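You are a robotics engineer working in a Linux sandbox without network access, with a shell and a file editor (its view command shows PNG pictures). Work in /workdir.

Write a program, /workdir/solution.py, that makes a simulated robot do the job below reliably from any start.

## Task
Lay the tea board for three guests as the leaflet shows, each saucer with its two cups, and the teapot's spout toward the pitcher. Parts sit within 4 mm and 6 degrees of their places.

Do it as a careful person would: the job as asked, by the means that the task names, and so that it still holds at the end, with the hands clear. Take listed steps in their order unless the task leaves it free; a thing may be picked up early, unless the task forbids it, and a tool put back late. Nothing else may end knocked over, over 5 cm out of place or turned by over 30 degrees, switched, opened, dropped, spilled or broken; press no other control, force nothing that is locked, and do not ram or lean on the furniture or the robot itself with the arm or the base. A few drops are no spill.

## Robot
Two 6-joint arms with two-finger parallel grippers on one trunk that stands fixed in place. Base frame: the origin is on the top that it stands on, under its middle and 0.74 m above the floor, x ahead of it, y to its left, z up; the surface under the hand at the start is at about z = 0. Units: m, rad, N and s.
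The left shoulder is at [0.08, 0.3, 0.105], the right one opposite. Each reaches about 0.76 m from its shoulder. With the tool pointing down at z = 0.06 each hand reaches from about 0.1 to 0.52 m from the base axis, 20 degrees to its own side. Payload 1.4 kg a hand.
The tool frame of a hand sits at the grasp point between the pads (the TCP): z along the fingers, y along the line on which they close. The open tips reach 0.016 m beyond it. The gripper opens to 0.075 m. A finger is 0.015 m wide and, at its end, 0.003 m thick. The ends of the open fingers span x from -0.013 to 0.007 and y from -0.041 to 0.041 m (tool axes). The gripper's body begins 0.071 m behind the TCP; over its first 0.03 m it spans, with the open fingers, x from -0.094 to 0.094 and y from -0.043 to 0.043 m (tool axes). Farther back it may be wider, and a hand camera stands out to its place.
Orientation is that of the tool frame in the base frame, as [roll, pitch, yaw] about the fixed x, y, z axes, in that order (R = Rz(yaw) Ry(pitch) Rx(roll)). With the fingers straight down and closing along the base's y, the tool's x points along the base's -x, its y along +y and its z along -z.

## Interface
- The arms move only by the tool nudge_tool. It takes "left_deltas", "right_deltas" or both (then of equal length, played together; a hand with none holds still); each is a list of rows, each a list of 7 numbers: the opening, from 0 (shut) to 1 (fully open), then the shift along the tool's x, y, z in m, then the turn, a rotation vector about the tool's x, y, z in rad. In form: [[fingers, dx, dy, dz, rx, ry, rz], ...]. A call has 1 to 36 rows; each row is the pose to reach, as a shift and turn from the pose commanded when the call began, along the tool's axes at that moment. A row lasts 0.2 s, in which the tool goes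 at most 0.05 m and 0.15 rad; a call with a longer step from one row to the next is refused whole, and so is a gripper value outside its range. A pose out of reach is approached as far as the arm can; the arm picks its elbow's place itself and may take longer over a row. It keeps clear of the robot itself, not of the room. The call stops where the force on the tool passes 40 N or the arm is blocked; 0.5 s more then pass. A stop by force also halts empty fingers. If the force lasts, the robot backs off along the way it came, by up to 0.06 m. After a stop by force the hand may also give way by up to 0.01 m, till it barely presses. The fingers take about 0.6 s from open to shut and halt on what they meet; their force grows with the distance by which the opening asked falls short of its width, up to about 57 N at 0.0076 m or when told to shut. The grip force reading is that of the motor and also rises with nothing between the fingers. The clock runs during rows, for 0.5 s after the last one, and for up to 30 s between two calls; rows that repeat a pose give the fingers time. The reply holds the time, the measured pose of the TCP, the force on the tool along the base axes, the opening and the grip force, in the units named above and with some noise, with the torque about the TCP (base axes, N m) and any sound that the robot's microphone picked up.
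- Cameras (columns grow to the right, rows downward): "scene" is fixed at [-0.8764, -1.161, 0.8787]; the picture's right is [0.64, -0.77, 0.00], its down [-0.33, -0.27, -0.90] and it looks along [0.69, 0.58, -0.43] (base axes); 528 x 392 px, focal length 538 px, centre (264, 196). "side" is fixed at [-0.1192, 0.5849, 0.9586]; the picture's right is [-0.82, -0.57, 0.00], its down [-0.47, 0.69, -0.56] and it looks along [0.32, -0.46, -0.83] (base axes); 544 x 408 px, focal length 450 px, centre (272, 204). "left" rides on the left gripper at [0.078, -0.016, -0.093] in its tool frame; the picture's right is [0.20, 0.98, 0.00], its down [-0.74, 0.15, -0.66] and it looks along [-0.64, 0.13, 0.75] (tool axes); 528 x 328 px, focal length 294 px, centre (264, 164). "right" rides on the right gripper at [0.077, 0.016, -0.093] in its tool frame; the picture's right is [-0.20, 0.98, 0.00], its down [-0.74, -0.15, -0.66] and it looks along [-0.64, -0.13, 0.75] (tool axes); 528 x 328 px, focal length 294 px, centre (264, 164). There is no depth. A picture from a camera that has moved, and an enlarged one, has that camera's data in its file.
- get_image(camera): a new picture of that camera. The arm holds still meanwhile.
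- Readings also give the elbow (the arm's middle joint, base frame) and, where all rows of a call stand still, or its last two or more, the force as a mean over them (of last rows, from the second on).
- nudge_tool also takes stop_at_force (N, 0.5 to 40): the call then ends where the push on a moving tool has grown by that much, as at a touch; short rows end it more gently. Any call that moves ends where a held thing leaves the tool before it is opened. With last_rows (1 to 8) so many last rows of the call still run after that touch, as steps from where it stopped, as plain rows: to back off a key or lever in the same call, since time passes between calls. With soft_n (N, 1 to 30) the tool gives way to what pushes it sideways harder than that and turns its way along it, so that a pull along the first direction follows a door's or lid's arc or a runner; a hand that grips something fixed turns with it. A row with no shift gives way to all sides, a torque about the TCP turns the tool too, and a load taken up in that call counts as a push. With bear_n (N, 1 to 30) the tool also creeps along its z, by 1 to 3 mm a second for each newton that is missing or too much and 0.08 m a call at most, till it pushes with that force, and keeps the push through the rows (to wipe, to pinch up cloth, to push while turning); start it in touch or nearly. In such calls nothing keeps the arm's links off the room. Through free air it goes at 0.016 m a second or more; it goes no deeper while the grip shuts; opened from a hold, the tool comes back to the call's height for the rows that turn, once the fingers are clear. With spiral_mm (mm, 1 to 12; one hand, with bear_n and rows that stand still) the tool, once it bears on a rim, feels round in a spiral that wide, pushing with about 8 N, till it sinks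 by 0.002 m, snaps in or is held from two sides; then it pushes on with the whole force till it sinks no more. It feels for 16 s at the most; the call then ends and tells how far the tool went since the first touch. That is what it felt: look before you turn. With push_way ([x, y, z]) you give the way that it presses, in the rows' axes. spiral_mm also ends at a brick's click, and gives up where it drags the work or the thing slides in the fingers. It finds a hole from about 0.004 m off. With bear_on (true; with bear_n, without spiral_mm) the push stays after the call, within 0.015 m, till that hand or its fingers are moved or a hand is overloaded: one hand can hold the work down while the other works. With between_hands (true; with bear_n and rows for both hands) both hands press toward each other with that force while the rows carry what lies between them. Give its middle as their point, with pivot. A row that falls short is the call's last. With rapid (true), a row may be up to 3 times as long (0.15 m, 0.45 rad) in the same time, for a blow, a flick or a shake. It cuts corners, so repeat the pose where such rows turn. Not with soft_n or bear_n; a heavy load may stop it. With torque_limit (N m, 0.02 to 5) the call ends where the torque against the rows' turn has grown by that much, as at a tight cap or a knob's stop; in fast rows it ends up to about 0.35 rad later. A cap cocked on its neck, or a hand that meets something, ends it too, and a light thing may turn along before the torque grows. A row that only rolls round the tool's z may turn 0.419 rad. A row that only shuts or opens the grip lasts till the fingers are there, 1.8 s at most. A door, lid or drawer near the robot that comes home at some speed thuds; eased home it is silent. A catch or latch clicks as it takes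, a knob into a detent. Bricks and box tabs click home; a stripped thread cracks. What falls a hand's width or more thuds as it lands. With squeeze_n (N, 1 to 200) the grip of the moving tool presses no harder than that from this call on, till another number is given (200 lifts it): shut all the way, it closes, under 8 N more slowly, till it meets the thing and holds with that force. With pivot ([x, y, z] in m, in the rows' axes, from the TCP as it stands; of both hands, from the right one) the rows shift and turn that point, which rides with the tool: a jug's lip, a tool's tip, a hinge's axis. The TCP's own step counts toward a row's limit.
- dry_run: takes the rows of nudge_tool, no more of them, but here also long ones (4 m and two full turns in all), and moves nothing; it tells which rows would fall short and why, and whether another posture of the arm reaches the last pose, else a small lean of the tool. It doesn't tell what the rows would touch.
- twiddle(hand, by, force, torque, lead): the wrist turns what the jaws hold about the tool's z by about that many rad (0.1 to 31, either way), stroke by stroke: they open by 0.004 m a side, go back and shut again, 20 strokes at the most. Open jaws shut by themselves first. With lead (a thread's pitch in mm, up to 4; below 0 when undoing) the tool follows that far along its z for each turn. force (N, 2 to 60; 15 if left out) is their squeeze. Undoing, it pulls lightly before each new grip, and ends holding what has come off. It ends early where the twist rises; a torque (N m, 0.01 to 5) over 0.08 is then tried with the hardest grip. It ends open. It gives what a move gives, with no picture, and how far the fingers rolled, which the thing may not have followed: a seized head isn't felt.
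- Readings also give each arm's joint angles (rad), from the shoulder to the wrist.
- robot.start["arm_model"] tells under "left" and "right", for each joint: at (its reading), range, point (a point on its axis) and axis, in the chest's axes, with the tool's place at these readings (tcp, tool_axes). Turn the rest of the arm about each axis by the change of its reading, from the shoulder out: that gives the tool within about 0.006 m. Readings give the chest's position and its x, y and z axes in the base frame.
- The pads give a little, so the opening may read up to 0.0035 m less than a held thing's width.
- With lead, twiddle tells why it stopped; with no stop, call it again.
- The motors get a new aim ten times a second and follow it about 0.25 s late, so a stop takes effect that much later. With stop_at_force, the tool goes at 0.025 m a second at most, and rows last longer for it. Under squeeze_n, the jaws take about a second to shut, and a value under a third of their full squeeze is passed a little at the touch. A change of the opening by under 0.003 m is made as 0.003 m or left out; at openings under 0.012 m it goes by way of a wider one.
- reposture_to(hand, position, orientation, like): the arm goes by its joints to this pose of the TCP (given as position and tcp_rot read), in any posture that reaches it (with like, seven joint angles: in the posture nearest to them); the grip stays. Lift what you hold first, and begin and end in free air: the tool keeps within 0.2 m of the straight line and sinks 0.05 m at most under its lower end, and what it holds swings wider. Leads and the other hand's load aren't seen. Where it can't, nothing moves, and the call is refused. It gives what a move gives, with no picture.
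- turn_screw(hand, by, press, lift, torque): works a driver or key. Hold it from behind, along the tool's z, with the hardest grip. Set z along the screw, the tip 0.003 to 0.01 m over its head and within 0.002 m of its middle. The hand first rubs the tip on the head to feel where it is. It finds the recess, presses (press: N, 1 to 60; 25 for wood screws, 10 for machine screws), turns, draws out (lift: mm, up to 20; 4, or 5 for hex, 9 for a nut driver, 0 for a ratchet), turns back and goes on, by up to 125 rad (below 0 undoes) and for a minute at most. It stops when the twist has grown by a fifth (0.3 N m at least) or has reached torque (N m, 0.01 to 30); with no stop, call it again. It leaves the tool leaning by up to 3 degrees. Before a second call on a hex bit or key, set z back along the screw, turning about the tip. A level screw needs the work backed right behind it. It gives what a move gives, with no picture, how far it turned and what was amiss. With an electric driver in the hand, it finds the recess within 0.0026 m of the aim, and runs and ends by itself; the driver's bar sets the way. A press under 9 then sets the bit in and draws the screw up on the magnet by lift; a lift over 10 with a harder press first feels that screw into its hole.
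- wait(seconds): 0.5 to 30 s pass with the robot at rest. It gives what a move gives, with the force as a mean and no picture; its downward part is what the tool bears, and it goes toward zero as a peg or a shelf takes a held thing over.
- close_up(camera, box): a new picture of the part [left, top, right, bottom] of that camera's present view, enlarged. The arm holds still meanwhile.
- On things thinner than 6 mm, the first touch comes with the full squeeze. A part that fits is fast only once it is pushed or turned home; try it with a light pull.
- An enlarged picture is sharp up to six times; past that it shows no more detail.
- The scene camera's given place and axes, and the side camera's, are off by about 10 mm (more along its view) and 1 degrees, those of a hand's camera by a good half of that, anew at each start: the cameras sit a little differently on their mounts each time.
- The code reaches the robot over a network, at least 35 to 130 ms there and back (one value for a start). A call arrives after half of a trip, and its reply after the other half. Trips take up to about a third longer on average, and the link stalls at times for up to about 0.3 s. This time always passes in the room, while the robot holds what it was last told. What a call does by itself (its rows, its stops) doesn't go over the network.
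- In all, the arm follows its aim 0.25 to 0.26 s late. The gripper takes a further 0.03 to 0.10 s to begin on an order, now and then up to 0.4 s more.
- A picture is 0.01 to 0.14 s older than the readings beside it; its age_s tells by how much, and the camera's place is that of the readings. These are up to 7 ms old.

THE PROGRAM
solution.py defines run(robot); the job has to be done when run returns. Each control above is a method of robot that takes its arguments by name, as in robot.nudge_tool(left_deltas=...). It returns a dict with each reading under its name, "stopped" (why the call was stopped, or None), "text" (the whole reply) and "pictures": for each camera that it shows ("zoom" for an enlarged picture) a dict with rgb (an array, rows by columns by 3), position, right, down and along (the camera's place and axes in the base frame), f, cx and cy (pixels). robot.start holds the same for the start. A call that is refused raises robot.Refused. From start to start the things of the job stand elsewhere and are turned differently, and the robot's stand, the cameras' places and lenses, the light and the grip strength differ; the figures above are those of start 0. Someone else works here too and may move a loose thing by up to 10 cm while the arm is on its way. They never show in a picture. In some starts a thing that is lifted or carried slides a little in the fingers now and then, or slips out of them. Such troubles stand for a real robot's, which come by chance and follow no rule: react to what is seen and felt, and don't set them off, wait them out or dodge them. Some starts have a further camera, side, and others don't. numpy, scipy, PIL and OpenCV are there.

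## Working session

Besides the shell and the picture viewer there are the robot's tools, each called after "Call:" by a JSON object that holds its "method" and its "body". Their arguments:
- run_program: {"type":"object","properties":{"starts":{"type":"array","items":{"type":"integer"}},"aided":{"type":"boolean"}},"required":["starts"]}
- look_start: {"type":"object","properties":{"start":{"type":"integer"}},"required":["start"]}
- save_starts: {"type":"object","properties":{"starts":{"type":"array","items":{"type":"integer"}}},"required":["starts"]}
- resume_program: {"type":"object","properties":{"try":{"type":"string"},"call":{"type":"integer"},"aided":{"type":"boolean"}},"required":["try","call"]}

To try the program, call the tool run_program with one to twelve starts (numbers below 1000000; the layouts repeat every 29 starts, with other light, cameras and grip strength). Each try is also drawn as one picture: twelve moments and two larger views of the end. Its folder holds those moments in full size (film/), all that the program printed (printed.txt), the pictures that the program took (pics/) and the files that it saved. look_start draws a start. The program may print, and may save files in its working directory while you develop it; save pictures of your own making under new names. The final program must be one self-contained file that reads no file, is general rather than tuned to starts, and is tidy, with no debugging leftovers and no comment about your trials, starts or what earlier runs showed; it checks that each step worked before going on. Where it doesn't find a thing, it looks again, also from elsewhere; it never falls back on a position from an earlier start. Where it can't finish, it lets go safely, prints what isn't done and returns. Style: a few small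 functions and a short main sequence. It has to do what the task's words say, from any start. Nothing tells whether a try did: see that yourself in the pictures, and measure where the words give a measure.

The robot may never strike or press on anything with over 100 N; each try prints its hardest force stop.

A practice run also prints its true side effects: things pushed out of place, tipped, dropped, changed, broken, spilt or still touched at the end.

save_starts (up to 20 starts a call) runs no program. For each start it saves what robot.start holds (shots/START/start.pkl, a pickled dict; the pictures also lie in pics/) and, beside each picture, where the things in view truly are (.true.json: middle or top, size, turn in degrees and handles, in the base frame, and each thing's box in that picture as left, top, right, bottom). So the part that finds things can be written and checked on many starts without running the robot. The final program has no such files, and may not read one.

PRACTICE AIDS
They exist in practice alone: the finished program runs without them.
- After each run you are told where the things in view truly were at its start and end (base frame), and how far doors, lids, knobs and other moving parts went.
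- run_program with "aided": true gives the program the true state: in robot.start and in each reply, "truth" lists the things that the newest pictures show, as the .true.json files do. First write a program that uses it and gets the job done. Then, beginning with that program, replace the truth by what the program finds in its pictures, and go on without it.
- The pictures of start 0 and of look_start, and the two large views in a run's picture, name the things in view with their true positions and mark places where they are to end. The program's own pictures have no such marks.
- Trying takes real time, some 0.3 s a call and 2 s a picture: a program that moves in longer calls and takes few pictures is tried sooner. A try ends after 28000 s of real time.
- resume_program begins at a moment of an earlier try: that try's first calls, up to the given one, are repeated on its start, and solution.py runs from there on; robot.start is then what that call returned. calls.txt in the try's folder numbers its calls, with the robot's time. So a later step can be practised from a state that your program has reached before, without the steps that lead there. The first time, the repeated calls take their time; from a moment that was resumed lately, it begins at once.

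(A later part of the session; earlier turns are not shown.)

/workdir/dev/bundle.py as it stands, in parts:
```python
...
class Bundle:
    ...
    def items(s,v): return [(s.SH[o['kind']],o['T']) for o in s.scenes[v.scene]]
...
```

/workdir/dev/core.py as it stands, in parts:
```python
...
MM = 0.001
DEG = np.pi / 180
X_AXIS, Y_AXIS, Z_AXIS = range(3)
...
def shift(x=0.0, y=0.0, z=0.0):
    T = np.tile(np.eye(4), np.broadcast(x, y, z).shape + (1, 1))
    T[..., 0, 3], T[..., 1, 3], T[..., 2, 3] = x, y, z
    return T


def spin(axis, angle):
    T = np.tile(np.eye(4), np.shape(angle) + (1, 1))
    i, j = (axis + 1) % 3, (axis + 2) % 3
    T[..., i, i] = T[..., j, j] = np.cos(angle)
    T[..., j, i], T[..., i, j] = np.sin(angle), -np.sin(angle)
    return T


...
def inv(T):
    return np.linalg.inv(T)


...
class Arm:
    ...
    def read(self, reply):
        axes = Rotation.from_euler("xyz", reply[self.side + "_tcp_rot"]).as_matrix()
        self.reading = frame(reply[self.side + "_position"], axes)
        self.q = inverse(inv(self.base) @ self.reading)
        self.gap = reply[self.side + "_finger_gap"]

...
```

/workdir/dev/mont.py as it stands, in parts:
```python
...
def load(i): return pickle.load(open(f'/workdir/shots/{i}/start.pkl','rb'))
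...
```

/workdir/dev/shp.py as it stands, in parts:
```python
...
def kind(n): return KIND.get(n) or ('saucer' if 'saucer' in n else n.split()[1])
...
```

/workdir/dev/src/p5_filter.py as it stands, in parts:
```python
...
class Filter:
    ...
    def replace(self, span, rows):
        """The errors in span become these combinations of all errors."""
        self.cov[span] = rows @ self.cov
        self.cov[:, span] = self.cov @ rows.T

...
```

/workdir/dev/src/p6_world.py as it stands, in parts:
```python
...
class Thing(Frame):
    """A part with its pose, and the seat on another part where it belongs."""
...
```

```bash
cd /workdir/dev; cat src/p6_world.py src/p7_arm.py src/p8_plan.py
```

```text
# ---------------------------------------------------------------- the things

@dataclass
class Kind:
    """What a part is like and how it is held (mm)."""
    width: float = 0      # between the fingers
    pinch: float = 0      # height of the pinch above its foot
    depth: float = 0      # how far it sinks into its seat
    drop: float = 0       # how far above its seat it is let go
    sides: int = 24       # from how many sides it can be taken
    ways: int = 1         # in how many turns it looks and fits alike; 0 for any
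    faces: int = 1        # how many turns can be mistaken for one another
    stick: bool = False

    @cached_property
    def grips(self):
        """The hand's poses on it, in rows that differ only by a turn that leaves it alike."""
        turns, tilts = np.linspace(0, 2 * np.pi, self.sides, endpoint=False), np.arange(-40, 81, 5) * DEG
        grips = flat(0, 0, self.pinch * MM, turns[:, None]) @ spin(Y_AXIS, np.pi - tilts)
        return (grips @ shift(z=(-12 if self.stick else -9) * MM)).reshape(self.ways or self.sides, -1, 4, 4)

    @property
    def open_gap(self):
        return min((self.width + 16) * MM, FULL_GAP)


FULL_GAP = 0.075
KINDS = {
    "board": Kind(faces=2),
    "pan": Kind(58, 28, 16, sides=2, ways=2),
    "grate": Kind(58, 15, 5, sides=2, ways=2),
    "teapot": Kind(52, 60, 4, faces=6),
    "infuser": Kind(51, 48, 44, drop=5, ways=0),
    "lid": Kind(14, 28, 7, ways=0),
    "pitcher": Kind(55, 50, 4, faces=10),
    "strainer": Kind(57, 17, 7, ways=0),
    "block": Kind(30, 39, 10, sides=2, ways=2),
    "scoop": Kind(12, 50, 40, drop=15, sides=2, faces=2, stick=True),
    "brush": Kind(12, 55, 40, drop=15, sides=4, ways=4, faces=2, stick=True),
    "saucer": Kind(50, 13, 3, sides=2, faces=2),
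    "aroma cup": Kind(30, 40, 3, ways=0),
    "tasting cup": Kind(46, 27, 3, ways=0),
}


class Thing(Frame):
    """A part with its pose, and the seat on another part where it belongs."""

    def __init__(self, filter, name, colour, support=None, seat=None):
        super().__init__(filter, np.eye(4), np.zeros(6))
        self.name, self.colour, self.support, self.seat = name, colour, support, seat
        model = next(key for key in SHAPES if name.endswith(key))
        self.shape, self.tinted, self.kind = SHAPES[model], TINTED.get(model, SHAPES[model]), KINDS[model]
        self.known = self.placed = False

    @property
    def rest(self):
        """Its pose when it lies on the table at the origin."""
        if self.kind.stick:
            return shift(z=6 * MM) @ spin(Y_AXIS, -np.pi / 2) @ shift(z=-self.tinted.middle[2])
        return np.eye(4)

    @property
    def target(self):
        return self.support.pose @ self.seat

    @property
    def way_up(self):
        """How far it has to rise to be clear of what it stands on or in."""
        on_seat = np.linalg.norm((self.pose - self.target)[:3, 3]) < 0.02
        return 0.015 + on_seat * self.kind.depth * MM

    def doubt(self, sigma):
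        """A covariance along its own axes from spreads along the room's."""
        turn = np.kron(np.eye(2), self.pose[:3, :3].T)
        return turn * np.square(sigma) @ turn.T


def table_setting(filter):
    """The board and its parts, in the leaflet's order."""
    things = {"board": Thing(filter, "board", RED)}

    def add(name, colour, support, x=0.0, y=0.0, z=0.0, yaw=0.0):
        things[name] = Thing(filter, name, colour, things[support], flat(x * MM, y * MM, z * MM, yaw * DEG))

    add("pan", GREY, "board", 41, 25, 8.5, -90)
    add("grate", YELLOW, "pan", z=24.8)
    add("teapot", RED, "grate", z=13.9)
    add("infuser", GREY, "teapot", z=17)
    add("lid", RED, "infuser", z=41)
    add("pitcher", YELLOW, "board", 41, -118, 20.6, 90)
    add("strainer", RED, "pitcher", z=59.3)
    add("block", RED, "board", 41, 140, 14.8)
    add("scoop", YELLOW, "block", 18, z=10, yaw=180)
    add("brush", YELLOW, "block", -18, z=10)
    guests = (("green", GREEN, 113), ("white", GREY, 0), ("blue", BLUE, -113))
    for guest, colour, y in guests:
        add(f"{guest} saucer", colour, "board", -61, y, 21.5, -90)
    for cup, x in (("aroma cup", -27.1), ("tasting cup", 22.2)):
        for guest, colour, _ in guests:
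            add(f"{guest} {cup}", colour, f"{guest} saucer", x, z=9.4)
    return things


# ---------------------------------------------------------------- seeing

CELL = 5 * MM
GROUND = np.mgrid[-0.2:0.9:CELL, -1:1:CELL, 0:1].T[0]
RESTING = np.array([0.1, 0.1, 0.2 * MM, 0.002, 0.002, 1.0])
GUESSED = np.array([7 * MM, 7 * MM, 0.2 * MM, 0.002, 0.002, 0.2])


def footprint(shape, pose, cell, size):
    """The shape from above, in a square picture centred on the origin."""
    mask = np.zeros((size, size), np.uint8)
    for lump in shape.lumps:
        corners = np.round((moved(pose, lump)[:, :2] / cell + size // 2) * 16).astype(np.int32)
        cv2.fillConvexPoly(mask, cv2.convexHull(corners), 1, shift=4)
    return mask


def from_above(view, image, level, beyond):
    """A picture of the view's size, laid onto the ground's grid at a height."""
    points = moved(inv(view.arm.camera.pose), GROUND + [0, 0, level])
    at = np.where(view.contains(points)[..., None], view.pixels(points), -9).astype(np.float32)
    return cv2.remap(image.astype(np.float32), at, None, cv2.INTER_LINEAR, borderValue=beyond)


class World:
    """What is known of the things, and how pictures add to it."""

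    def __init__(self):
        self.filter = Filter()
        self.things = table_setting(self.filter)
        self.fixtures = [(FOOT, shift(0.06, y)) for y in (-0.3, 0.3)] + [(POLE, np.eye(4))]

    def known(self, but=None):
        return [thing for thing in self.things.values() if thing.known and thing is not but]

    def solids(self, but=None):
        return self.fixtures + [(thing.shape, thing.pose) for thing in self.known(but)]

    def screens(self, view, thing):
        """Whatever else may hide the thing, in the camera's frame."""
        back, hand = inv(view.arm.camera.pose), inv(view.arm.camera.local)
        others = [(shape, back @ pose) for shape, pose in self.solids(but=thing)]
        others = [(s, T) for s, T in others if view.contains(moved(T, s.skin)).any()]
        fingers = [(shape, hand @ shift(y=side * view.gap / 2)) for side, shape in FINGER_SCREENS.items()]
        return others + fingers + [(PALM, hand)]

    def expected(self, view, thing):
        """The thing's pose in the camera's frame, and that pose's covariance."""
        view.arm.assume(view.q)
        rows = thing.motion_from(view.arm.camera)
        pose = inv(view.arm.camera.pose) @ thing.pose
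        return pose, rows @ self.filter.cov @ rows.T + fit_doubt(view, thing.shape, pose)

    def accept(self, view, frame, shape, fit):
        """Corrects all estimates by a fit that began at the frame's expected pose."""
        camera = view.arm.camera
        soften = np.linalg.inv(np.eye(6) + fit.info @ fit_doubt(view, shape, inv(camera.pose) @ frame.pose))
        self.filter.update(frame.motion_from(camera), soften @ fit.info, soften @ fit.pull)

    def colour_match(self, view, thing, pose, screens):
        """How much of the thing's outline at pose has its colour, and how much of that patch spills over."""
        depth = np.linalg.norm(moved(pose, thing.shape.middle[None]))
        nearer = [(s, T) for s, T in screens if np.linalg.norm(moved(T, s.middle[None])) + s.radius / 2 < depth
                  or s is PALM or s in FINGER_SCREENS.values()]
        outline, own = view.silhouette([(thing.tinted, pose)]), view.colours == thing.colour
        inside = outline & ~view.silhouette(nearer)
        blobs = cv2.connectedComponents((own & (inside | ~view.silhouette(screens))).astype(np.uint8))[1]
        spill = np.sum(np.isin(blobs, blobs[inside & own]) & ~outline)
        return np.sum(inside & own) / (inside.sum() + 1), spill / (inside.sum() + spill + 1)

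    def measure(self, view, thing):
        """Fits the thing's edges near where it is expected; None if the view shows too little of it."""
        pose, prior = self.expected(view, thing)
        if not view.contains(moved(pose, thing.shape.skin)).any():
            return None
        screens = self.screens(view, thing)
        fit = fit_edges(view, thing.shape, pose, 2 * prior, screens)
        if fit:
            fit.fill, fit.spill = self.colour_match(view, thing, pose @ pose_of(fit.step), screens)
            fit.surprise = fit.step @ np.linalg.solve(prior, fit.step)
        return fit

    def track(self, view, thing):
        """Refines the thing's pose. True if it is seen, False if it is missed, None if this view can't tell."""
        fit = self.measure(view, thing)
        if fit is None:
            return None
        note("track", view, thing, fit)
        if fit.hits < 0.5 or fit.fill < 0.12 or fit.surprise > 40:
            return False
        self.accept(view, thing, thing.shape, fit)
        return True

    def guesses(self, view, thing):
        """Spots where a patch of the thing's colour and outline lies on bare table: (score, pose in the room)."""
        view.arm.assume(view.q)
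        own, bare = view.colours == thing.colour, view.colours == TABLE
        evidence = np.dstack([1.0 * own - bare, 2.0 * bare - 1])
        evidence[view.silhouette(self.screens(view, thing))] = 0, 0.6
        level = moved(thing.rest, thing.shape.skin)[:, 2].max() * 0.6
        ground = from_above(view, evidence, level, (0, 0.3))
        _, blobs, sizes, _ = cv2.connectedComponentsWithStats((ground[..., 0] > 0).astype(np.uint8))
        too_long = np.hypot(*sizes.T[2:4]) * CELL > 2.6 * thing.shape.radius + 0.06
        ground[too_long[blobs] & (blobs > 0), 0] = 0
        left, top, width, height = cv2.boundingRect((ground[..., 0] > 0.9).astype(np.uint8))
        if not width:
            return []
        size = int(thing.shape.radius / CELL) + 5
        box = np.s_[max(top - size, 0):top + height + size, max(left - size, 0):left + width + size]
        yaws, scores = np.arange(0, np.pi, np.pi / 16) if thing.kind.ways else [0.0], []
        for yaw in yaws:
            inside = footprint(thing.tinted, spin(Z_AXIS, yaw) @ thing.rest, CELL, 2 * size + 1)
            ring = cv2.dilate(inside, np.ones((7, 7))) - cv2.dilate(inside, np.ones((3, 3)))
            fill, clear = (cv2.filter2D(ground[box][..., k], -1, mask / mask.sum(), borderType=cv2.BORDER_CONSTANT)
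                           for k, mask in enumerate((inside, ring)))
            scores.append((fill > 0.1) * (fill + clear))
        best, turn = np.max(scores, 0), np.argmax(scores, 0)
        peaks = (best > 0.7) & (best == cv2.dilate(best, np.ones((size, size))))
        return [(best[i, j], flat(*GROUND[box][i, j], yaws[turn[i, j]]) @ thing.rest) for i, j in np.argwhere(peaks)]

    def try_pose(self, view, thing, pose):
        """Fits the thing afresh near a pose, in each turn that looks like it: (merit, pose in the room)."""
        best = (0.0, pose)
        for k in range(thing.kind.faces):
            thing.local = pose @ inv(thing.rest) @ spin(Z_AXIS, 2 * np.pi * k / thing.kind.faces) @ thing.rest
            self.filter.reset(thing.span, thing.doubt(GUESSED * np.r_[[1] * 5, thing.kind.ways > 0]))
            seen, prior = self.expected(view, thing)
            fit = fit_edges(view, thing.shape, seen, prior, self.screens(view, thing))
            if fit:
                seen = seen @ pose_of(fit.step)
                shown = fit.count / (len(view.edges(thing.shape, seen, [])[0]) + 1)
                shown *= view.contains(moved(seen, thing.shape.skin)).mean()
                merit = fit.hits * min(1, 0.6 + 0.5 * shown)
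                best = max(best, (merit, thing.local @ pose_of(fit.step)), key=lambda pair: pair[0])
        return best

    def candidates(self, thing, views):
        """The likeliest places of the thing: (merit, thing, view, pose in that camera's frame)."""
        guesses = []
        for _, pose, view in sorted(((*g, v) for v in views for g in self.guesses(v, thing)), key=lambda g: -g[0]):
            if len(guesses) < 6 and sum(np.linalg.norm((pose - other)[:3, 3]) < 0.04 for other, _ in guesses) < 2:
                guesses.append((pose, view))
        for pose, view in guesses:
            merit, thing.local = self.try_pose(view, thing, pose)
            if merit > 0.45:
                self.filter.reset(thing.span, thing.doubt(GUESSED / 3))
                fits = [fit for fit in (self.measure(other, thing) for other in views) if fit]
                merits = [fit.hits - 0.5 * (1 - fit.fill) - 1.3 * fit.spill for fit in fits]
                merit = np.average([0, *merits], weights=[10] + [fit.count for fit in fits])
                note("try", view, thing, merit, fits, thing.local)
                yield merit, thing, view, self.expected(view, thing)[0]

    def find(self, things, views, least=0.25):
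        """Looks for the things anywhere in the views; a spot goes to the one that fits it best."""
        for thing in things:
            thing.known, thing.parent = False, None
        found = [candidate for thing in things for candidate in self.candidates(thing, views)]
        for merit, thing, view, seen in sorted(found, key=lambda candidate: -candidate[0]):
            view.arm.assume(view.q)
            pose = view.arm.camera.pose @ seen
            middle = moved(pose, thing.shape.middle[None])
            taken = any(np.linalg.norm(middle - moved(t.pose, t.shape.middle[None])) < 0.03 for t in self.known())
            note("find", view, thing, merit, thing.known, taken, pose)
            if merit > least and not thing.known and not taken:
                self.settle(view, thing, pose)
                for other in views:
                    if other is not view:
                        self.track(other, thing)

    def settle(self, view, thing, pose):
        """Takes a pose that was fitted in the view as that of a thing at rest on the table."""
        spot = pose @ inv(thing.rest)
        thing.local, thing.known = flat(*spot[:2, 3], 0, heading(spot)) @ thing.rest, True
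        self.filter.reset(thing.span, thing.doubt(RESTING * np.r_[[1] * 5, thing.kind.ways > 0]))
        seen = inv(view.arm.camera.pose) @ pose
        fit = fit_edges(view, thing.shape, seen, np.diag(spread(0.3 * MM, 0.005) ** 2), self.screens(view, thing))
        if fit:
            fit.pull += fit.info @ step_of(inv(thing.local) @ pose)
            self.accept(view, thing, thing.shape, fit)

    def find_leaflet(self, views):
        """Adds the leaflet as an obstacle, by the line behind the board where its white foot meets the table."""
        white = 0
        for view in views:
            view.arm.assume(view.q)
            paper = 1.0 * np.isin(view.colours, (GREY, BLUE)) - (view.colours == TABLE)
            white += from_above(view, paper * ~view.silhouette(self.screens(view, None)), 0, 0)
        board = self.things["board"].pose
        x, y, _ = np.moveaxis(moved(inv(board), GROUND), -1, 0)
        behind = (np.abs(x - 0.25) < 0.15) & (np.abs(y) < 0.2)
        yaws, scores = heading(board) + np.arange(-12, 13) * DEG, []
        for yaw in yaws:
            x, y, _ = np.moveaxis(moved(spin(Z_AXIS, -yaw), np.mgrid[-50:51, -50:51, 0:1].T[0] * CELL), -1, 0)
            line = (np.abs(x) < 0.012) * (np.abs(y) < 0.24) * np.where((x > 0) & (np.abs(y) < 0.21), 1.0, -1.0)
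            scores.append(cv2.filter2D(np.clip(white, -1, 1), -1, line) * behind)
        turn, i, j = np.unravel_index(np.argmax(scores), np.shape(scores))
        note("leaflet", np.max(scores))
        self.fixtures.append((LEAFLET, flat(*GROUND[i, j], yaws[turn])))

    def check_fingers(self, view):
        """Locates the camera on its hand by the fingers that it sees."""
        view.arm.assume(view.q)
        for side, finger in view.arm.fingers.items():
            finger.local = shift(y=side * view.gap / 2)
            finger.doubt_anew()
            pose, rows = inv(view.arm.camera.local) @ finger.local, finger.motion_from(view.arm.camera)
            prior = rows @ self.filter.cov @ rows.T + fit_doubt(view, FINGERS[side], pose)
            fit = fit_edges(view, FINGERS[side], pose, prior, [(PALM, inv(view.arm.camera.local))])
            note("finger", view, side, fit)
            if fit and fit.hits > 0.5:
                self.accept(view, finger, FINGERS[side], fit)


def fit_doubt(view, shape, pose):
    """The covariance that is left in a perfect fit, by flaws of the model and of the picture."""
    sight = shape.middle - inv(pose)[:3, 3]
    distance = np.linalg.norm(sight)
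    blur = 0.15 * MM + 0.25 * distance / view.focal
    cov = np.diag(spread(blur, 1.5 * blur / shape.radius) ** 2)
    cov[:3, :3] += np.outer(sight, sight) * (blur / shape.radius) ** 2
    centre = adjoint(shift(*shape.middle))
    return centre @ cov @ centre.T


# ---------------------------------------------------------------- the arms

class Arm:
    """One arm: what is known of its errors, and how it moves."""

    def __init__(self, robot, filter, side):
        self.robot, self.side, self.sign = robot, side, 1 if side == "left" else -1
        self.base = shift(0.06, 0.3 * self.sign)
        self.read(robot.start)
        picture = robot.start["pictures"][side]
        axes = Rotation.from_matrix(np.transpose([picture["right"], picture["down"], picture["along"]]))
        mount = inv(self.reading) @ frame(picture["position"], axes.as_matrix())
        self.foot = Frame(filter, self.base, spread(7 * MM, 0.5 * DEG))
        self.chain = Chain(filter, self.foot)
        self.hand = Frame(filter, np.eye(4), spread(0.4 * MM, 0.12 * DEG), self.chain)
        self.camera = Frame(filter, mount, spread(4 * MM, 0.5 * DEG), self.hand)
        self.fingers = {side: Frame(filter, np.eye(4), spread(0.3 * MM, 0.003), self.hand) for side in FINGERS}
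        self.aim, self.opening, self.table_hue = self.reading, 1.0, None
        self.assume(self.q)

    def read(self, reply):
        axes = Rotation.from_euler("xyz", reply[self.side + "_tcp_rot"]).as_matrix()
        self.reading = frame(reply[self.side + "_position"], axes)
        self.q = inverse(inv(self.base) @ self.reading)
        self.gap = reply[self.side + "_finger_gap"]

    def assume(self, q):
        """Moves the model to a posture. The hand's unexplained error fades with the distance."""
        if q is not self.chain.q:
            keep, hand = 0.9 * np.exp(-np.linalg.norm(q - self.chain.q) / 0.6), self.hand
            hand.filter.replace(hand.span, keep * np.eye(len(hand.filter.cov))[hand.span])
            hand.filter.cov[hand.span, hand.span] += (1 - keep ** 2) * np.diag(hand.sigma ** 2)
            hand.local = pose_of(keep * step_of(hand.local))
            self.chain.set(q)

    def joints(self, hands):
        """The readings at which the hand truly has these poses."""
        q = inverse(inv(self.foot.pose) @ hands @ inv(self.hand.local))
        return q - self.chain.slack(q - self.chain.slack(q))

    def links(self, q):
        """Where the links and the hand truly are at these readings."""
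        return self.foot.pose @ forward(q + self.chain.slack(q))

    def body(self, gap):
        """Points all over the hand, in its frame."""
        fingers = [thinned(finger.lumps[0], 3 * MM) + [0, side * gap / 2, 0] for side, finger in FINGERS.items()]
        fingers += [finger.skin + [0, side * gap / 2, 0] for side, finger in FINGERS.items()]
        return np.vstack([*fingers, HAND_BODY, moved(self.camera.local, CAMERA_BODY)])


# ---------------------------------------------------------------- planning

class Relief:
    """The obstacles' heights over the table, widened by each of several margins."""
    CELL, CORNER, SIZE = 2.5 * MM, np.array([-0.4, -1.1]), np.array([560, 880])
    MARGINS = np.array([1, 2, 3, 4, 6, 8])

    def __init__(self, solids):
        layers = []
        for cloud in (moved(pose, cloud) for shape, pose in solids for cloud in shape.clouds):
            cells = np.round((cloud[:, :2] - self.CORNER) / self.CELL * 16).astype(np.int32)
            levels = np.linspace(cloud[:, 2].min(), cloud[:, 2].max(), int(np.ptp(cloud[:, 2]) / (3 * MM)) + 2)
            layers += [(top, cv2.convexHull(cells[cloud[:, 2] >= level])) for level, top in zip(levels, levels[1:])]
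        self.heights = np.zeros(self.SIZE[::-1], np.float32)
        for top, outline in sorted(layers, key=lambda layer: layer[0]):
            cv2.fillConvexPoly(self.heights, outline, top, shift=4)
        discs = (np.hypot(*np.mgrid[-r:r + 1, -r:r + 1]) <= r + 0.3 for r in self.MARGINS)
        self.widened = np.dstack([cv2.dilate(self.heights, disc.astype(np.uint8)) for disc in discs])

    def cells(self, points):
        cells = np.clip(((points[..., :2] - self.CORNER) / self.CELL + 0.5).astype(int), 0, self.SIZE - 1)
        return cells[..., 1], cells[..., 0]

    def room(self, clouds, below):
        """How far each cloud of points is to the side of whatever comes within `below` of its height."""
        clear = (clouds[..., 2:] - below > self.widened[self.cells(clouds)]).all(-2)
        return (clear * self.MARGINS).max(-1) * self.CELL

    def bare(self, points):
        """How much bare table there is round each point."""
        return cv2.distanceTransform((self.heights == 0).astype(np.uint8), cv2.DIST_L2, 5)[self.cells(points)] * self.CELL


def standoff(hand, share=1.0):
    """Where the open hand waits and looks before it comes to a pose, and where it goes from there."""
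    return shift(z=0.02 * share) @ hand @ shift(z=-0.04 * share)


def effort(arm, hands, kind, lift, relief):
    """How awkward each of the hand's poses is, with its ways in and out; infinite where it can't be had."""
    ways = np.stack([hands, shift(z=lift) @ hands, standoff(hands, 0.4), standoff(hands)])
    slack = leeway(arm.joints(ways)).min(0)
    fit, cost, body = slack > 0.02, np.full(slack.shape, np.inf), arm.body(kind.open_gap)
    room = [relief.room(moved(way[[0, 2, 3]], body), 1.2 * MM).min() for way in np.swapaxes(ways[:, fit], 0, 1)]
    lean = np.arccos(-hands[fit][:, 2, 2].clip(-1, 1))
    with np.errstate(divide="ignore"):
        cost[fit] = 0.025 / slack[fit] + 2.5 * MM / np.array(room) + 0.4 * lean ** 2
    return cost


@dataclass
class Move:
    """An arm takes a thing by `grip` and sets it down with `last_grip`: on its seat, or else at `spot`."""
    cost: float
    arm: Arm
    grip: np.ndarray
    last_grip: np.ndarray
    spot: np.ndarray = None


def best_move(arm, grips, first, last, spot=None):
    """The easiest move, from the efforts of the grips at both of its ends."""
    costs = first.min(0) + last.min(0)
    k = costs.argmin()
    return Move(costs[k], arm, grips[first[:, k].argmin(), k], grips[last[:, k].argmin(), k], spot)


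def free_spots(world, thing, relief):
    """Poses in which the thing can be set down on bare table, near the board."""
    x, y = np.mgrid[0.14:0.6:0.02, -0.5:0.5:0.02].reshape(2, -1)
    points = np.c_[x, y + world.things["board"].pose[1, 3]]
    bare = relief.bare(points)
    points = points[np.argsort(-bare)[:np.sum(bare > thing.shape.radius + 0.005)]]
    points = points[np.sort(one_per_cell(points, 0.08))][:16]
    yaws = np.arange(18 if thing.kind.ways else 1) * 20 * DEG
    return (flat(points[:, :1], points[:, 1:], 0, yaws) @ thing.rest).reshape(-1, 4, 4)


def plan_move(world, arms, thing):
    """The move that takes the thing to its seat or, failing that, to a spot from where one does."""
    kind, others = thing.kind, world.solids(but=thing)
    grips, relief, around = kind.grips, Relief(others), Relief(others + [(thing.shape, thing.pose)])
    here = {arm: effort(arm, thing.pose @ grips, kind, thing.way_up, around) for arm in arms}
    there = {arm: effort(arm, shift(z=kind.drop * MM) @ thing.target @ grips, kind,
                         (kind.depth - kind.drop + 12) * MM, relief) for arm in arms}
    moves = [best_move(arm, grips, here[arm], there[arm]) for arm in arms]
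    if min(move.cost for move in moves) > 2.5:
        spots = free_spots(world, thing, relief)

        def legs(ends):
            options = []
            for arm in arms:
                some = np.argsort(ends[arm].min(0))[:min(8, np.isfinite(ends[arm].min(0)).sum())]
                if len(some):
                    costs = effort(arm, spots[:, None, None] @ grips[:, some], kind, 0.02, relief)
                    options.append([best_move(arm, grips[:, some], ends[arm][:, some], cost, spot)
                                    for cost, spot in zip(costs, spots)])
            return [min(choice, key=lambda move: move.cost) for choice in zip(*options)]

        for first, second in zip(legs(here), legs(there)):
            first.cost = max(first.cost, second.cost) + 0.2 * min(first.cost, second.cost) + 0.8
            moves.append(first)
    note("plan", thing, here, there, moves)
    move = min(moves, key=lambda move: move.cost)
    if move.cost == np.inf:
        raise Failed("no hand can take it to its place")
    return move
```

```bash
cd /workdir/dev; cat s1.py s9.py probe_scan.py data.py mk.py mont.py; cat o1.txt o2.txt
```

```text
import sys,time,pickle,core; from core import *; from data import scan; from mont import load,mont,Image
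np.set_printoptions(precision=2,suppress=True,linewidth=190)
NOTES=[]; core.note=lambda *a: NOTES.append(a)
NAME={'drip pan':'pan','bamboo grate':'grate','clay teapot':'teapot','teapot infuser':'infuser','clay lid':'lid','sharing pitcher':'pitcher','copper strainer':'strainer','tool block':'block','bamboo scoop':'scoop','pot brush':'brush'}
def name(n): return NAME.get(n,n.replace('oblong ',''))
def overlay(W,view,scale=1.5,items=None):
    view.arm.assume(view.q); im=cv2.resize((255*(view.rgb/255)**0.7).astype('u1'),None,fx=scale,fy=scale,interpolation=cv2.INTER_CUBIC)
    for t in items or W.known():
        T=inv(view.arm.camera.pose)@t.pose
        if not view.contains(moved(T,t.shape.skin)).any(): continue
        for u in (view.pixels(moved(T,view.edges(t.shape,T,W.screens(view,t))[0]))+.5)*scale-.5: cv2.circle(im,(int(u[0]*16),int(u[1]*16)),8,(0,255,255),-1,cv2.LINE_AA,4)
    return im
def setup(i):
    L,truth=scan(i); st=load(i); robot=type('R',(),dict(start=st)); W=World(); arms={h:Arm(robot,W.filter,h) for h in('left','right')}
    first=[View(A,st['pictures'][h]) for h,A in arms.items()]; V=[]
    for tag,h,rd,gap,pic in L[:21]:
        A=arms[h]; A.q=inverse(inv(A.base)@rd); A.gap=gap; V.append(View(A,pic))
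    for A in arms.values(): A.table_hue=table_hue([v for v in V[:20] if v.arm is A])
    return W,arms,first,V,truth
def errors(W,truth):
    P=[];Q=[];out={}
    for t in truth:
        th=W.things[name(t['name'])]
        if th.known: P.append(moved(th.pose,th.shape.middle[None])[0][:2]); Q.append(t['centre'][:2]); out[th.name]=(th,t)
    P,Q=np.array(P),np.array(Q); k=np.linalg.norm(P-Q,axis=1)<0.03; a,b=P[k]-P[k].mean(0),Q[k]-Q[k].mean(0)
    ang=np.arctan2(np.sum(a[:,0]*b[:,1]-a[:,1]*b[:,0]),np.sum(a*b)); R=spin(2,ang)[:2,:2]; E=np.linalg.norm((P-P[k].mean(0))@R.T+Q[k].mean(0)-Q,axis=1)*1e3
    bad=[]
    for e,(th,t) in zip(E,out.values()):
        y=(heading(th.pose@inv(th.rest))+ang)/DEG-t['yaw']+(90 if th.kind.stick else 0)+(90 if th.name=='block' else 0); per=180 if th.kind.ways==2 else 360; y=(y+per/2)%per-per/2
        if th.kind.ways==0 or th.name=='pitcher': y=0
        if e>4.5 or abs(y)>4: bad.append(f'{th.name}:{e:.0f}mm,{y:.0f}deg')
    return np.median(E).round(1),bad,[n for n,t in W.things.items() if not t.known]
def study(W,first,V):
    for v in first: W.check_fingers(v)
    W.find([W.things['board']],V)
    W.find_leaflet(V)
    for least in (0.55,0.25): W.find([t for t in W.things.values() if not t.known],V,least)
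if __name__=='__main__':
    for i in map(int,sys.argv[1:]):
        t0=time.time(); NOTES.clear(); W,arms,first,V,truth=setup(i); study(W,first,V[:20])
        print(i,round(time.time()-t0),'s',*errors(W,truth),'fingers',[round(float(n[3].hits),2) for n in NOTES if n[0]=='finger'],flush=True)
        weak=[]
        mid=lambda n: moved(n[6],n[2].shape.middle[None])
        for t in W.known():
            F=[n for n in NOTES if n[0]=='find' and n[2] is t]; b=[n for n in F if not n[4] and not n[5]][-1]; near=lambda n: np.linalg.norm(mid(n)-mid(b))<0.035
            riv=max([n[3] for n in F if not near(n) and not n[5]]+[0]); oth=max([(n[3],n[2].name) for n in NOTES if n[0]=='find' and n[2] is not t and near(n) and not n[4]]+[(0,'')])
            if b[3]<0.42 or b[3]-riv<0.2 or b[3]-oth[0]<0.15: weak.append(f'{t.name}:{b[3]:.2f}/{riv:.2f}/{oth[0]:.2f}{oth[1]}')
        print('   ',*weak,flush=True); pickle.dump({**{n:t.pose for n,t in W.things.items() if t.known},'leaflet':W.fixtures[-1][1],**{h:(A.foot.local,A.chain.errors,A.camera.local) for h,A in arms.items()}},open(f'poses/{i}.pkl','wb'))
        if len(sys.argv)==2:
            Image.fromarray(mont([overlay(W,V[k],1.2) for k in(2,3,6,7,12,13,16,17,20)],3)).save('a.png')
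from s1 import *
def world(i):
    P=pickle.load(open(f'poses/{i}.pkl','rb')); robot=type('R',(),dict(start=load(i))); W=World(); arms=[Arm(robot,W.filter,h) for h in('left','right')]
    for A in arms: A.foot.local,A.chain.errors,A.camera.local=P[A.side]
    for n,t in W.things.items():
        if n in P: t.local,t.known=P[n],True
    W.fixtures.append((LEAFLET,P['leaflet'])); return W,arms
def tilt(G): return round(np.arctan2(-G[2,0]*-1,-G[2,2])/DEG)
if __name__=='__main__':
  for i in map(int,sys.argv[1:]):
    W,arms=world(i); t0=time.time(); out=[]
    for t in list(W.things.values())[1:]:
        for k in range(3):
            if not t.known: break
            NOTES.clear()
            try: m=plan_move(W,arms,t)
            except Failed:
                n=NOTES[-1]; r=min(np.linalg.norm((t.pose-A.base)[:2,3]) for A in arms)
                out.append(f'!{t.name}(here {min(c.min() for c in n[2].values()):.1f} there {min(c.min() for c in n[3].values()):.1f} r={r:.2f})'); break
            if m.spot is not None or m.cost>1.8 or len(sys.argv)==2: out.append(f"{t.name}{'>' if m.spot is not None else ':'}{m.arm.side[0]}{m.cost:.1f}/{tilt(m.grip)}")
            if m.spot is None: break
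            t.local=m.spot
        t.local,t.known=t.target,True
    print(i,round(time.time()-t0),'s',' '.join(out),flush=True)
import pickle
class Arm:
    def __init__(self, robot, side):
        self.robot, self.side, self.sign = robot, side, 1 if side == "left" else -1
        self.foot = shift(0.06, 0.3 * self.sign)
        self.read(robot.start)
        self.aim, self.opening = self.reading, 0.0
    def read(self, reply):
        self.reading = frame(reply[self.side + "_position"], Rotation.from_euler("xyz", reply[self.side + "_tcp_rot"]).as_matrix())
        self.q = inverse(inv(self.foot) @ self.reading)[0]
        self.gap = reply[self.side + "_finger_gap"]
    def go(self, q):
        q0 = inverse(inv(self.foot) @ self.aim)[0]
        Q = np.linspace(q0, q, 500); T = self.foot @ forward(Q)[:, 6]
        s = np.r_[0, np.cumsum([np.max(np.linalg.norm(step_of(inv(a) @ b).reshape(2, 3), axis=1) / [0.042, 0.13]) for a, b in zip(T, T[1:])])]
        T = T[np.searchsorted(s, np.linspace(0, s[-1] - 1e-9, int(s[-1]) + 2)[1:])]
        for k in range(0, len(T), 20):
            rows = [[self.opening, *step_of(inv(self.aim) @ P)] for P in T[k:k + 20]]
            r = self.robot.nudge_tool(**{self.side + "_deltas": rows + rows[-1:]})
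            self.aim = T[k:k + 20][-1]; self.read(r)
            e = step_of(inv(self.aim) @ self.reading)
            if np.abs(e / spread(0.015, 0.06)).max() > 1 or r["stopped"]: print(self.side, q.round(2), e.round(3), r["stopped"], ""); self.aim = self.reading
def run(robot):
    LOG = []; truth = robot.start["truth"]
    arms = [Arm(robot, h) for h in ("left", "right")]
    def shot(A, tag):
        p = robot.get_image(camera=A.side)["pictures"][A.side]; LOG.append((tag, A.side, A.reading, A.gap, p)); return p
    S = [t["centre"] for t in truth if "scoop" in t["name"] or "brush" in t["name"]]
    c = np.mean(S, 0) if S else np.array([0.53, 0, 0])
    for A in arms:
        s = A.sign
        for az in (85, 46, 7, -32, -70): A.go(np.array([s * (az + 22) * DEG, 0, 0, 1.4, -0.7 * s, -1.57 * s])); shot(A, "scan")
        for az in (-45, -9, 27, 63, 99): A.go(np.array([s * (az - 22) * DEG, 0, 0, 1.4, 0.7 * s, 1.57 * s])); shot(A, "scan")
    P = np.array([c[0] + 0.09, c[1] - 0.06, 0.06]); A = arms[0 if P[1] > 0 else 1]
    az = np.arctan2(*(P[:2] - A.foot[:2, 3])[::-1]) * 0.8
    T = flat(*P, az) @ spin(Y_AXIS, np.pi - 0.5) @ shift(-0.078 + 0.64 * 0.33, 0, 0.093 - 0.75 * 0.33) @ shift(0.03, 0, -0.035)
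    q, m = inverse(inv(A.foot) @ T)
    if m > -0.05 and T[2, 3] > 0.13:
        A.opening = 1.0; A.go(np.array([q[0], 0, 0, 1.2, 0, 0])); A.go(np.clip(q, *LIMITS)); p = shot(A, "leaflet")
        d = P - p["position"]; u = np.array([p["cx"] + p["f"] * (d @ p["right"]) / (d @ p["along"]), p["cy"] + p["f"] * (d @ p["down"]) / (d @ p["along"])])
        u = np.clip(u, [120, 75], [408, 253])
        LOG.append(("zoom", A.side, A.reading, A.gap, robot.close_up(camera=A.side, box=[int(u[0] - 120), int(u[1] - 75), int(u[0] + 120), int(u[1] + 75)])["pictures"]["zoom"]))
    else: print("no leaflet view", m, T[:3, 3])
    pickle.dump((LOG, truth), open("log.pkl", "wb"))
import glob,pickle
def scan(i): return pickle.load(open(sorted(glob.glob(f'/workdir/runs/01[1-4]_start{i}/log.pkl'))[-1],'rb'))
import glob,sys
def source(*extra): return ''.join(open(f).read() for f in sorted(glob.glob('/workdir/dev/src/p*.py'))+['/workdir/dev/'+e for e in extra]).rstrip()+'\n'
if __name__=='__main__':
    open('/workdir/dev/core.py','w').write(source())
    if len(sys.argv)>1: open('/workdir/solution.py','w').write(source(*[a for a in sys.argv[1:] if a!='final']))
import pickle, numpy as np, cv2, sys
from PIL import Image
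def load(i): return pickle.load(open(f'/workdir/shots/{i}/start.pkl','rb'))
def mont(ims, cols, w=None):
    h=max(i.shape[0] for i in ims); w=max(i.shape[1] for i in ims)
    rows=(len(ims)+cols-1)//cols
    M=np.zeros((rows*h,cols*w,3),np.uint8)
    for k,i in enumerate(ims):
        r,c=divmod(k,cols); M[r*h:r*h+i.shape[0],c*w:c*w+i.shape[1]]=i
    return M
if __name__=='__main__':
    for i in range(29):
        s=load(i)
        print(i,{c:(p['rgb'].shape[:2],p['f'],list(np.round(p['position'],2))) for c,p in s['pictures'].items()}, s['left_position'], s['right_position'])
    for k in range(0,29,9):
        Image.fromarray(mont([load(i)['pictures']['scene']['rgb'] for i in range(k,min(29,k+9))],3)).save(f'/workdir/dev/scene{k}.png')
0 5 s pitcher>r2.1/-40 block:r1.8/-45 !scoop(here inf there 0.3 r=0.54) !brush(here inf there 0.3 r=0.51)
1 4 s !scoop(here inf there 0.3 r=0.51) white saucer>r2.2/-5
2 4 s block>r1.7/-5 !brush(here inf there 0.3 r=0.54)
3 5 s grate>r1.7/-15 block>l2.0/15 !scoop(here inf there 0.2 r=0.45) !brush(here inf there 0.3 r=0.44) !white saucer(here inf there 0.2 r=0.46)
4 4 s block>r1.7/-10 !scoop(here inf there 0.3 r=0.46) !brush(here inf there 0.3 r=0.45) !blue aroma cup(here inf there 0.2 r=0.72)
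5 4 s !block(here 0.6 there 0.2 r=0.26) !scoop(here 0.6 there 0.2 r=0.48) !brush(here 1.5 there 0.3 r=0.51) !white saucer(here inf there 0.3 r=0.62)
6 4 s !pitcher(here inf there 0.2 r=0.68) !scoop(here inf there 0.3 r=0.49) brush:r1.9/-65
7 4 s !strainer(here inf there 0.2 r=0.63) !scoop(here inf there 0.3 r=0.50) !brush(here inf there 0.3 r=0.46)
8 5 s !scoop(here 0.8 there 0.3 r=0.48) brush>r1.9/-80 !green saucer(here 0.7 there 0.2 r=0.31) !white saucer(here 0.6 there 0.2 r=0.17) !blue saucer(here 0.6 there 0.3 r=0.41)
9 4 s !scoop(here inf there 0.2 r=0.51) !brush(here inf there 0.3 r=0.48)
10 5 s pitcher>l1.8/-25 block>r1.7/-5 !scoop(here inf there 0.3 r=0.47) !brush(here inf there 0.3 r=0.47) !green saucer(here inf there 0.3 r=0.66)
11 4 s !scoop(here inf there 0.3 r=0.51) !brush(here inf there 0.3 r=0.44)
12 4 s !scoop(here 1.2 there 0.2 r=0.39) !white saucer(here 0.6 there 0.2 r=0.35)
13 4 s block>r1.8/-20 !scoop(here inf there 0.2 r=0.50) !brush(here inf there 0.3 r=0.49) blue saucer:l1.9/25
14 3 s !scoop(here inf there 0.3 r=0.53)
15 5 s !block(here inf there 0.2 r=0.50) !scoop(here inf there 0.2 r=0.48) !brush(here inf there 0.3 r=0.51) blue saucer>l1.7/0
16 5 s block>r2.6/25 !brush(here inf there 0.3 r=0.52) white saucer>l1.7/-5
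17 4 s !scoop(here inf there 0.3 r=0.45) brush:r1.8/-70
18 6 s grate>r1.7/0 pitcher>r2.0/-40 block:r2.1/-55 brush>r2.0/-80 brush:r1.9/-65 !white saucer(here 0.6 there 0.3 r=0.36) !blue saucer(here 0.6 there 0.2 r=0.18)
19 5 s teapot>r1.7/-15 !brush(here 1.2 there 0.3 r=0.55) white saucer>l2.1/-5
20 4 s !scoop(here inf there 0.2 r=0.49) !brush(here inf there 0.3 r=0.49) !blue saucer(here inf there 0.2 r=0.57)
21 4 s !brush(here inf there 0.3 r=0.47) !white saucer(here inf there 0.2 r=0.59)
22 4 s pitcher>r1.8/-30 !strainer(here inf there 0.2 r=0.66) !scoop(here inf there 0.3 r=0.47) !brush(here inf there 0.3 r=0.48)
23 5 s pan>r1.6/-10 !scoop(here inf there 0.2 r=0.48) !brush(here inf there 0.3 r=0.52) white tasting cup>l2.2/-50
24 4 s !scoop(here inf there 0.2 r=0.50) !brush(here inf there 0.3 r=0.46)
25 4 s !scoop(here inf there 0.3 r=0.54) !white saucer(here 0.6 there 0.2 r=0.29)
26 4 s block>r1.8/0 !scoop(here 0.6 there 0.2 r=0.50) !brush(here inf there 0.3 r=0.51)
27 5 s pitcher>r1.8/-25 block>r1.9/-5 scoop:l1.9/-65 !white saucer(here inf there 0.2 r=0.51) !blue saucer(here 0.6 there 0.2 r=0.32)
28 4 s teapot>r1.7/-10 !brush(here inf there 0.3 r=0.54)
```

View /workdir/start0/pics/000_side.png

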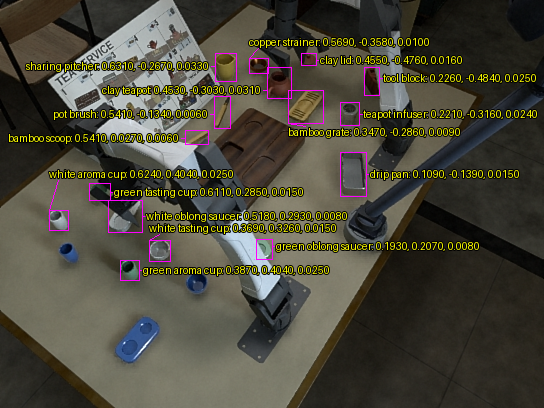

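```bash
cd /workdir/dev; python - <<'E'
from mont import load
s=load(0)
for j in s['arm_model']['left'] if isinstance(s['arm_model']['left'],list) else s['arm_model']['left'].items(): print(j)
print([k for k in s])
E
ls /workdir/runs | tail -5; ls /workdir/runs/017*
```

```text
('at', [0.00436, 0.43424, 0.0, 1.26222, 1.44164, 1.56486, 0.00768])
('range', [[-2.58309, 3.01942], [-1.53589, 2.05949], [0.0, 0.0], [0.03491, 3.05433], [-1.53589, 1.53589], [0.03491, 3.10669], [-2.05949, 2.05949]])
('point', [[0.06, 0.3, -0.0409], [0.08, 0.2999, 0.0], [0.08, 0.2999, 0.0], [0.1911, 0.2994, 0.2395], [0.4417, 0.2983, 0.2683], [0.4814, 0.2981, 0.1945], [0.442, 0.2981, 0.159]])
('axis', [[0.0, 0.0, -1.0], [0.0044, 1.0, 0.0], [0.0, 0.0, 0.0], [0.0044, 1.0, 0.0], [0.0044, 1.0, 0.0], [1.0, -0.0044, 0.0034], [-0.0034, 0.006, 1.0]])
('slides', [False, False, False, False, False, False, False])
('tcp', [0.3985, 0.2972, 0.0279])
('tool_axes', [[-1.0, -0.0033, -0.0033], [-0.0032, 1.0, -0.006], [0.0034, -0.006, -1.0]])
['stopped', 'text', 'time', 'left_position', 'left_tcp_rot', 'left_ft_force', 'left_torque', 'left_finger_gap', 'left_gripper_force', 'left_joint angles', 'left_elbow', 'right_position', 'right_tcp_rot', 'right_ft_force', 'right_torque', 'right_finger_gap', 'right_gripper_force', 'right_joint angles', 'right_elbow', 'chest position', 'chest axes', 'pictures', 'arm_model']
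015_start9
016_start0
016_start6
016_start9
017_start0
calls.txt
film
film.png
log.pkl
pics
printed.txt
solution.py
```

```bash
cd /workdir/dev; python - <<'E'
import re
s=open('src/p6_world.py').read()
a=s.index('@dataclass\nclass Kind'); b=s.index('class Thing(Frame)')
s=s[:a]+'''@dataclass
class Kind:
    """How a part is held and seated (mm), and what looks alike in it."""
    width: float = 0      # between the fingers
    tips: float = 0       # height of the fingertips over its foot, as it rests on the table
    depth: float = 0      # how far it sinks into its seat
    drop: float = 0       # how far above its seat it is let go
    slides: tuple = (0,)  # where along its length it can be taken, best place first
    lean: float = 0       # by how many degrees the fingers may be out of level as they take it
    sides: int = 24       # from how many sides it can be taken
    ways: int = 1         # in how many turns it looks and fits alike; 0 for any
    faces: int = 1        # how many turns can be mistaken for one another
    stick: bool = False

    @cached_property
    def rest(self):
        """Its pose when it rests on the table at the origin."""
        return shift(z=6 * MM) @ spin(Y_AXIS, -np.pi / 2) @ shift(z=-60 * MM) if self.stick else np.eye(4)

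    @cached_property
    def grips(self):
        """The hand's poses on it, in rows that differ only by a turn that leaves it alike."""
        tilts = np.arange(-45, 71, 5) * DEG
        height = self.tips * MM + 5 * MM * np.cos(tilts) + 6 * MM * np.abs(np.sin(tilts))
        pinches = shift(z=height) @ spin(Y_AXIS, np.pi - tilts) @ inv(PINCH)
        turns = spin(Z_AXIS, np.arange(self.sides)[:, None] * 2 * np.pi / self.sides)
        grips = inv(self.rest) @ shift(np.reshape(self.slides, (-1, 1, 1)) * MM) @ turns @ pinches
        if self.ways == 0:
            return grips[0]
        return spin(Z_AXIS, np.arange(self.ways)[:, None] * 2 * np.pi / self.ways) @ grips.reshape(-1, 4, 4)

    @property
    def open_gap(self):
        return min((self.width + (10 if self.stick else 16)) * MM, FULL_GAP)


FULL_GAP = 0.075
PINCH = shift(z=9 * MM)
KINDS = {
    "board": Kind(faces=2),
    "pan": Kind(58, 19.5, 16, slides=(0, 25), lean=6, sides=2, ways=2),
    "grate": Kind(58, 7.5, 5, slides=(0, 25), lean=5, sides=2, ways=2),
    "teapot": Kind(52, 51.5, 4, faces=6),
    "infuser": Kind(51, 42, 44, drop=6, ways=0),
    "lid": Kind(14, 20, 7, ways=0),
    "pitcher": Kind(55, 45, 4, faces=10),
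    "strainer": Kind(57, 9.5, 7, ways=0),
    "block": Kind(30, 32, 10, slides=(0, 16), lean=14, sides=2, ways=2),
    "scoop": Kind(12, 1.8, 40, drop=15, slides=(0, -15), lean=16, sides=2, faces=2, stick=True),
    "brush": Kind(12, 1.8, 40, drop=15, slides=(0, -15), lean=16, sides=2, ways=4, faces=2, stick=True),
    "saucer": Kind(50, 5.5, 3, slides=(0, -22, 22), lean=5, sides=2, faces=2),
    "aroma cup": Kind(30, 34, 3, ways=0),
    "tasting cup": Kind(46, 20, 3, ways=0),
}


'''+s[b:]
a=s.index('    @property\n    def rest(self):\n        """Its pose when it lies'); b=s.index('    @property\n    def target')
s=s[:a]+s[b:]
s=s.replace('thing.rest','thing.kind.rest')
open('src/p6_world.py','w').write(s)
E
grep -n "kind.rest" src/p6_world.py
```

```text
210:        level = moved(thing.kind.rest, thing.shape.skin)[:, 2].max() * 0.6
222:            inside = footprint(thing.tinted, spin(Z_AXIS, yaw) @ thing.kind.rest, CELL, 2 * size + 1)
229:        return [(best[i, j], flat(*GROUND[box][i, j], yaws[turn[i, j]]) @ thing.kind.rest) for i, j in np.argwhere(peaks)]
235:            thing.local = pose @ inv(thing.kind.rest) @ spin(Z_AXIS, 2 * np.pi * k / thing.kind.faces) @ thing.kind.rest
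282:        spot = pose @ inv(thing.kind.rest)
283:        thing.local, thing.known = flat(*spot[:2, 3], 0, heading(spot)) @ thing.kind.rest, True
```

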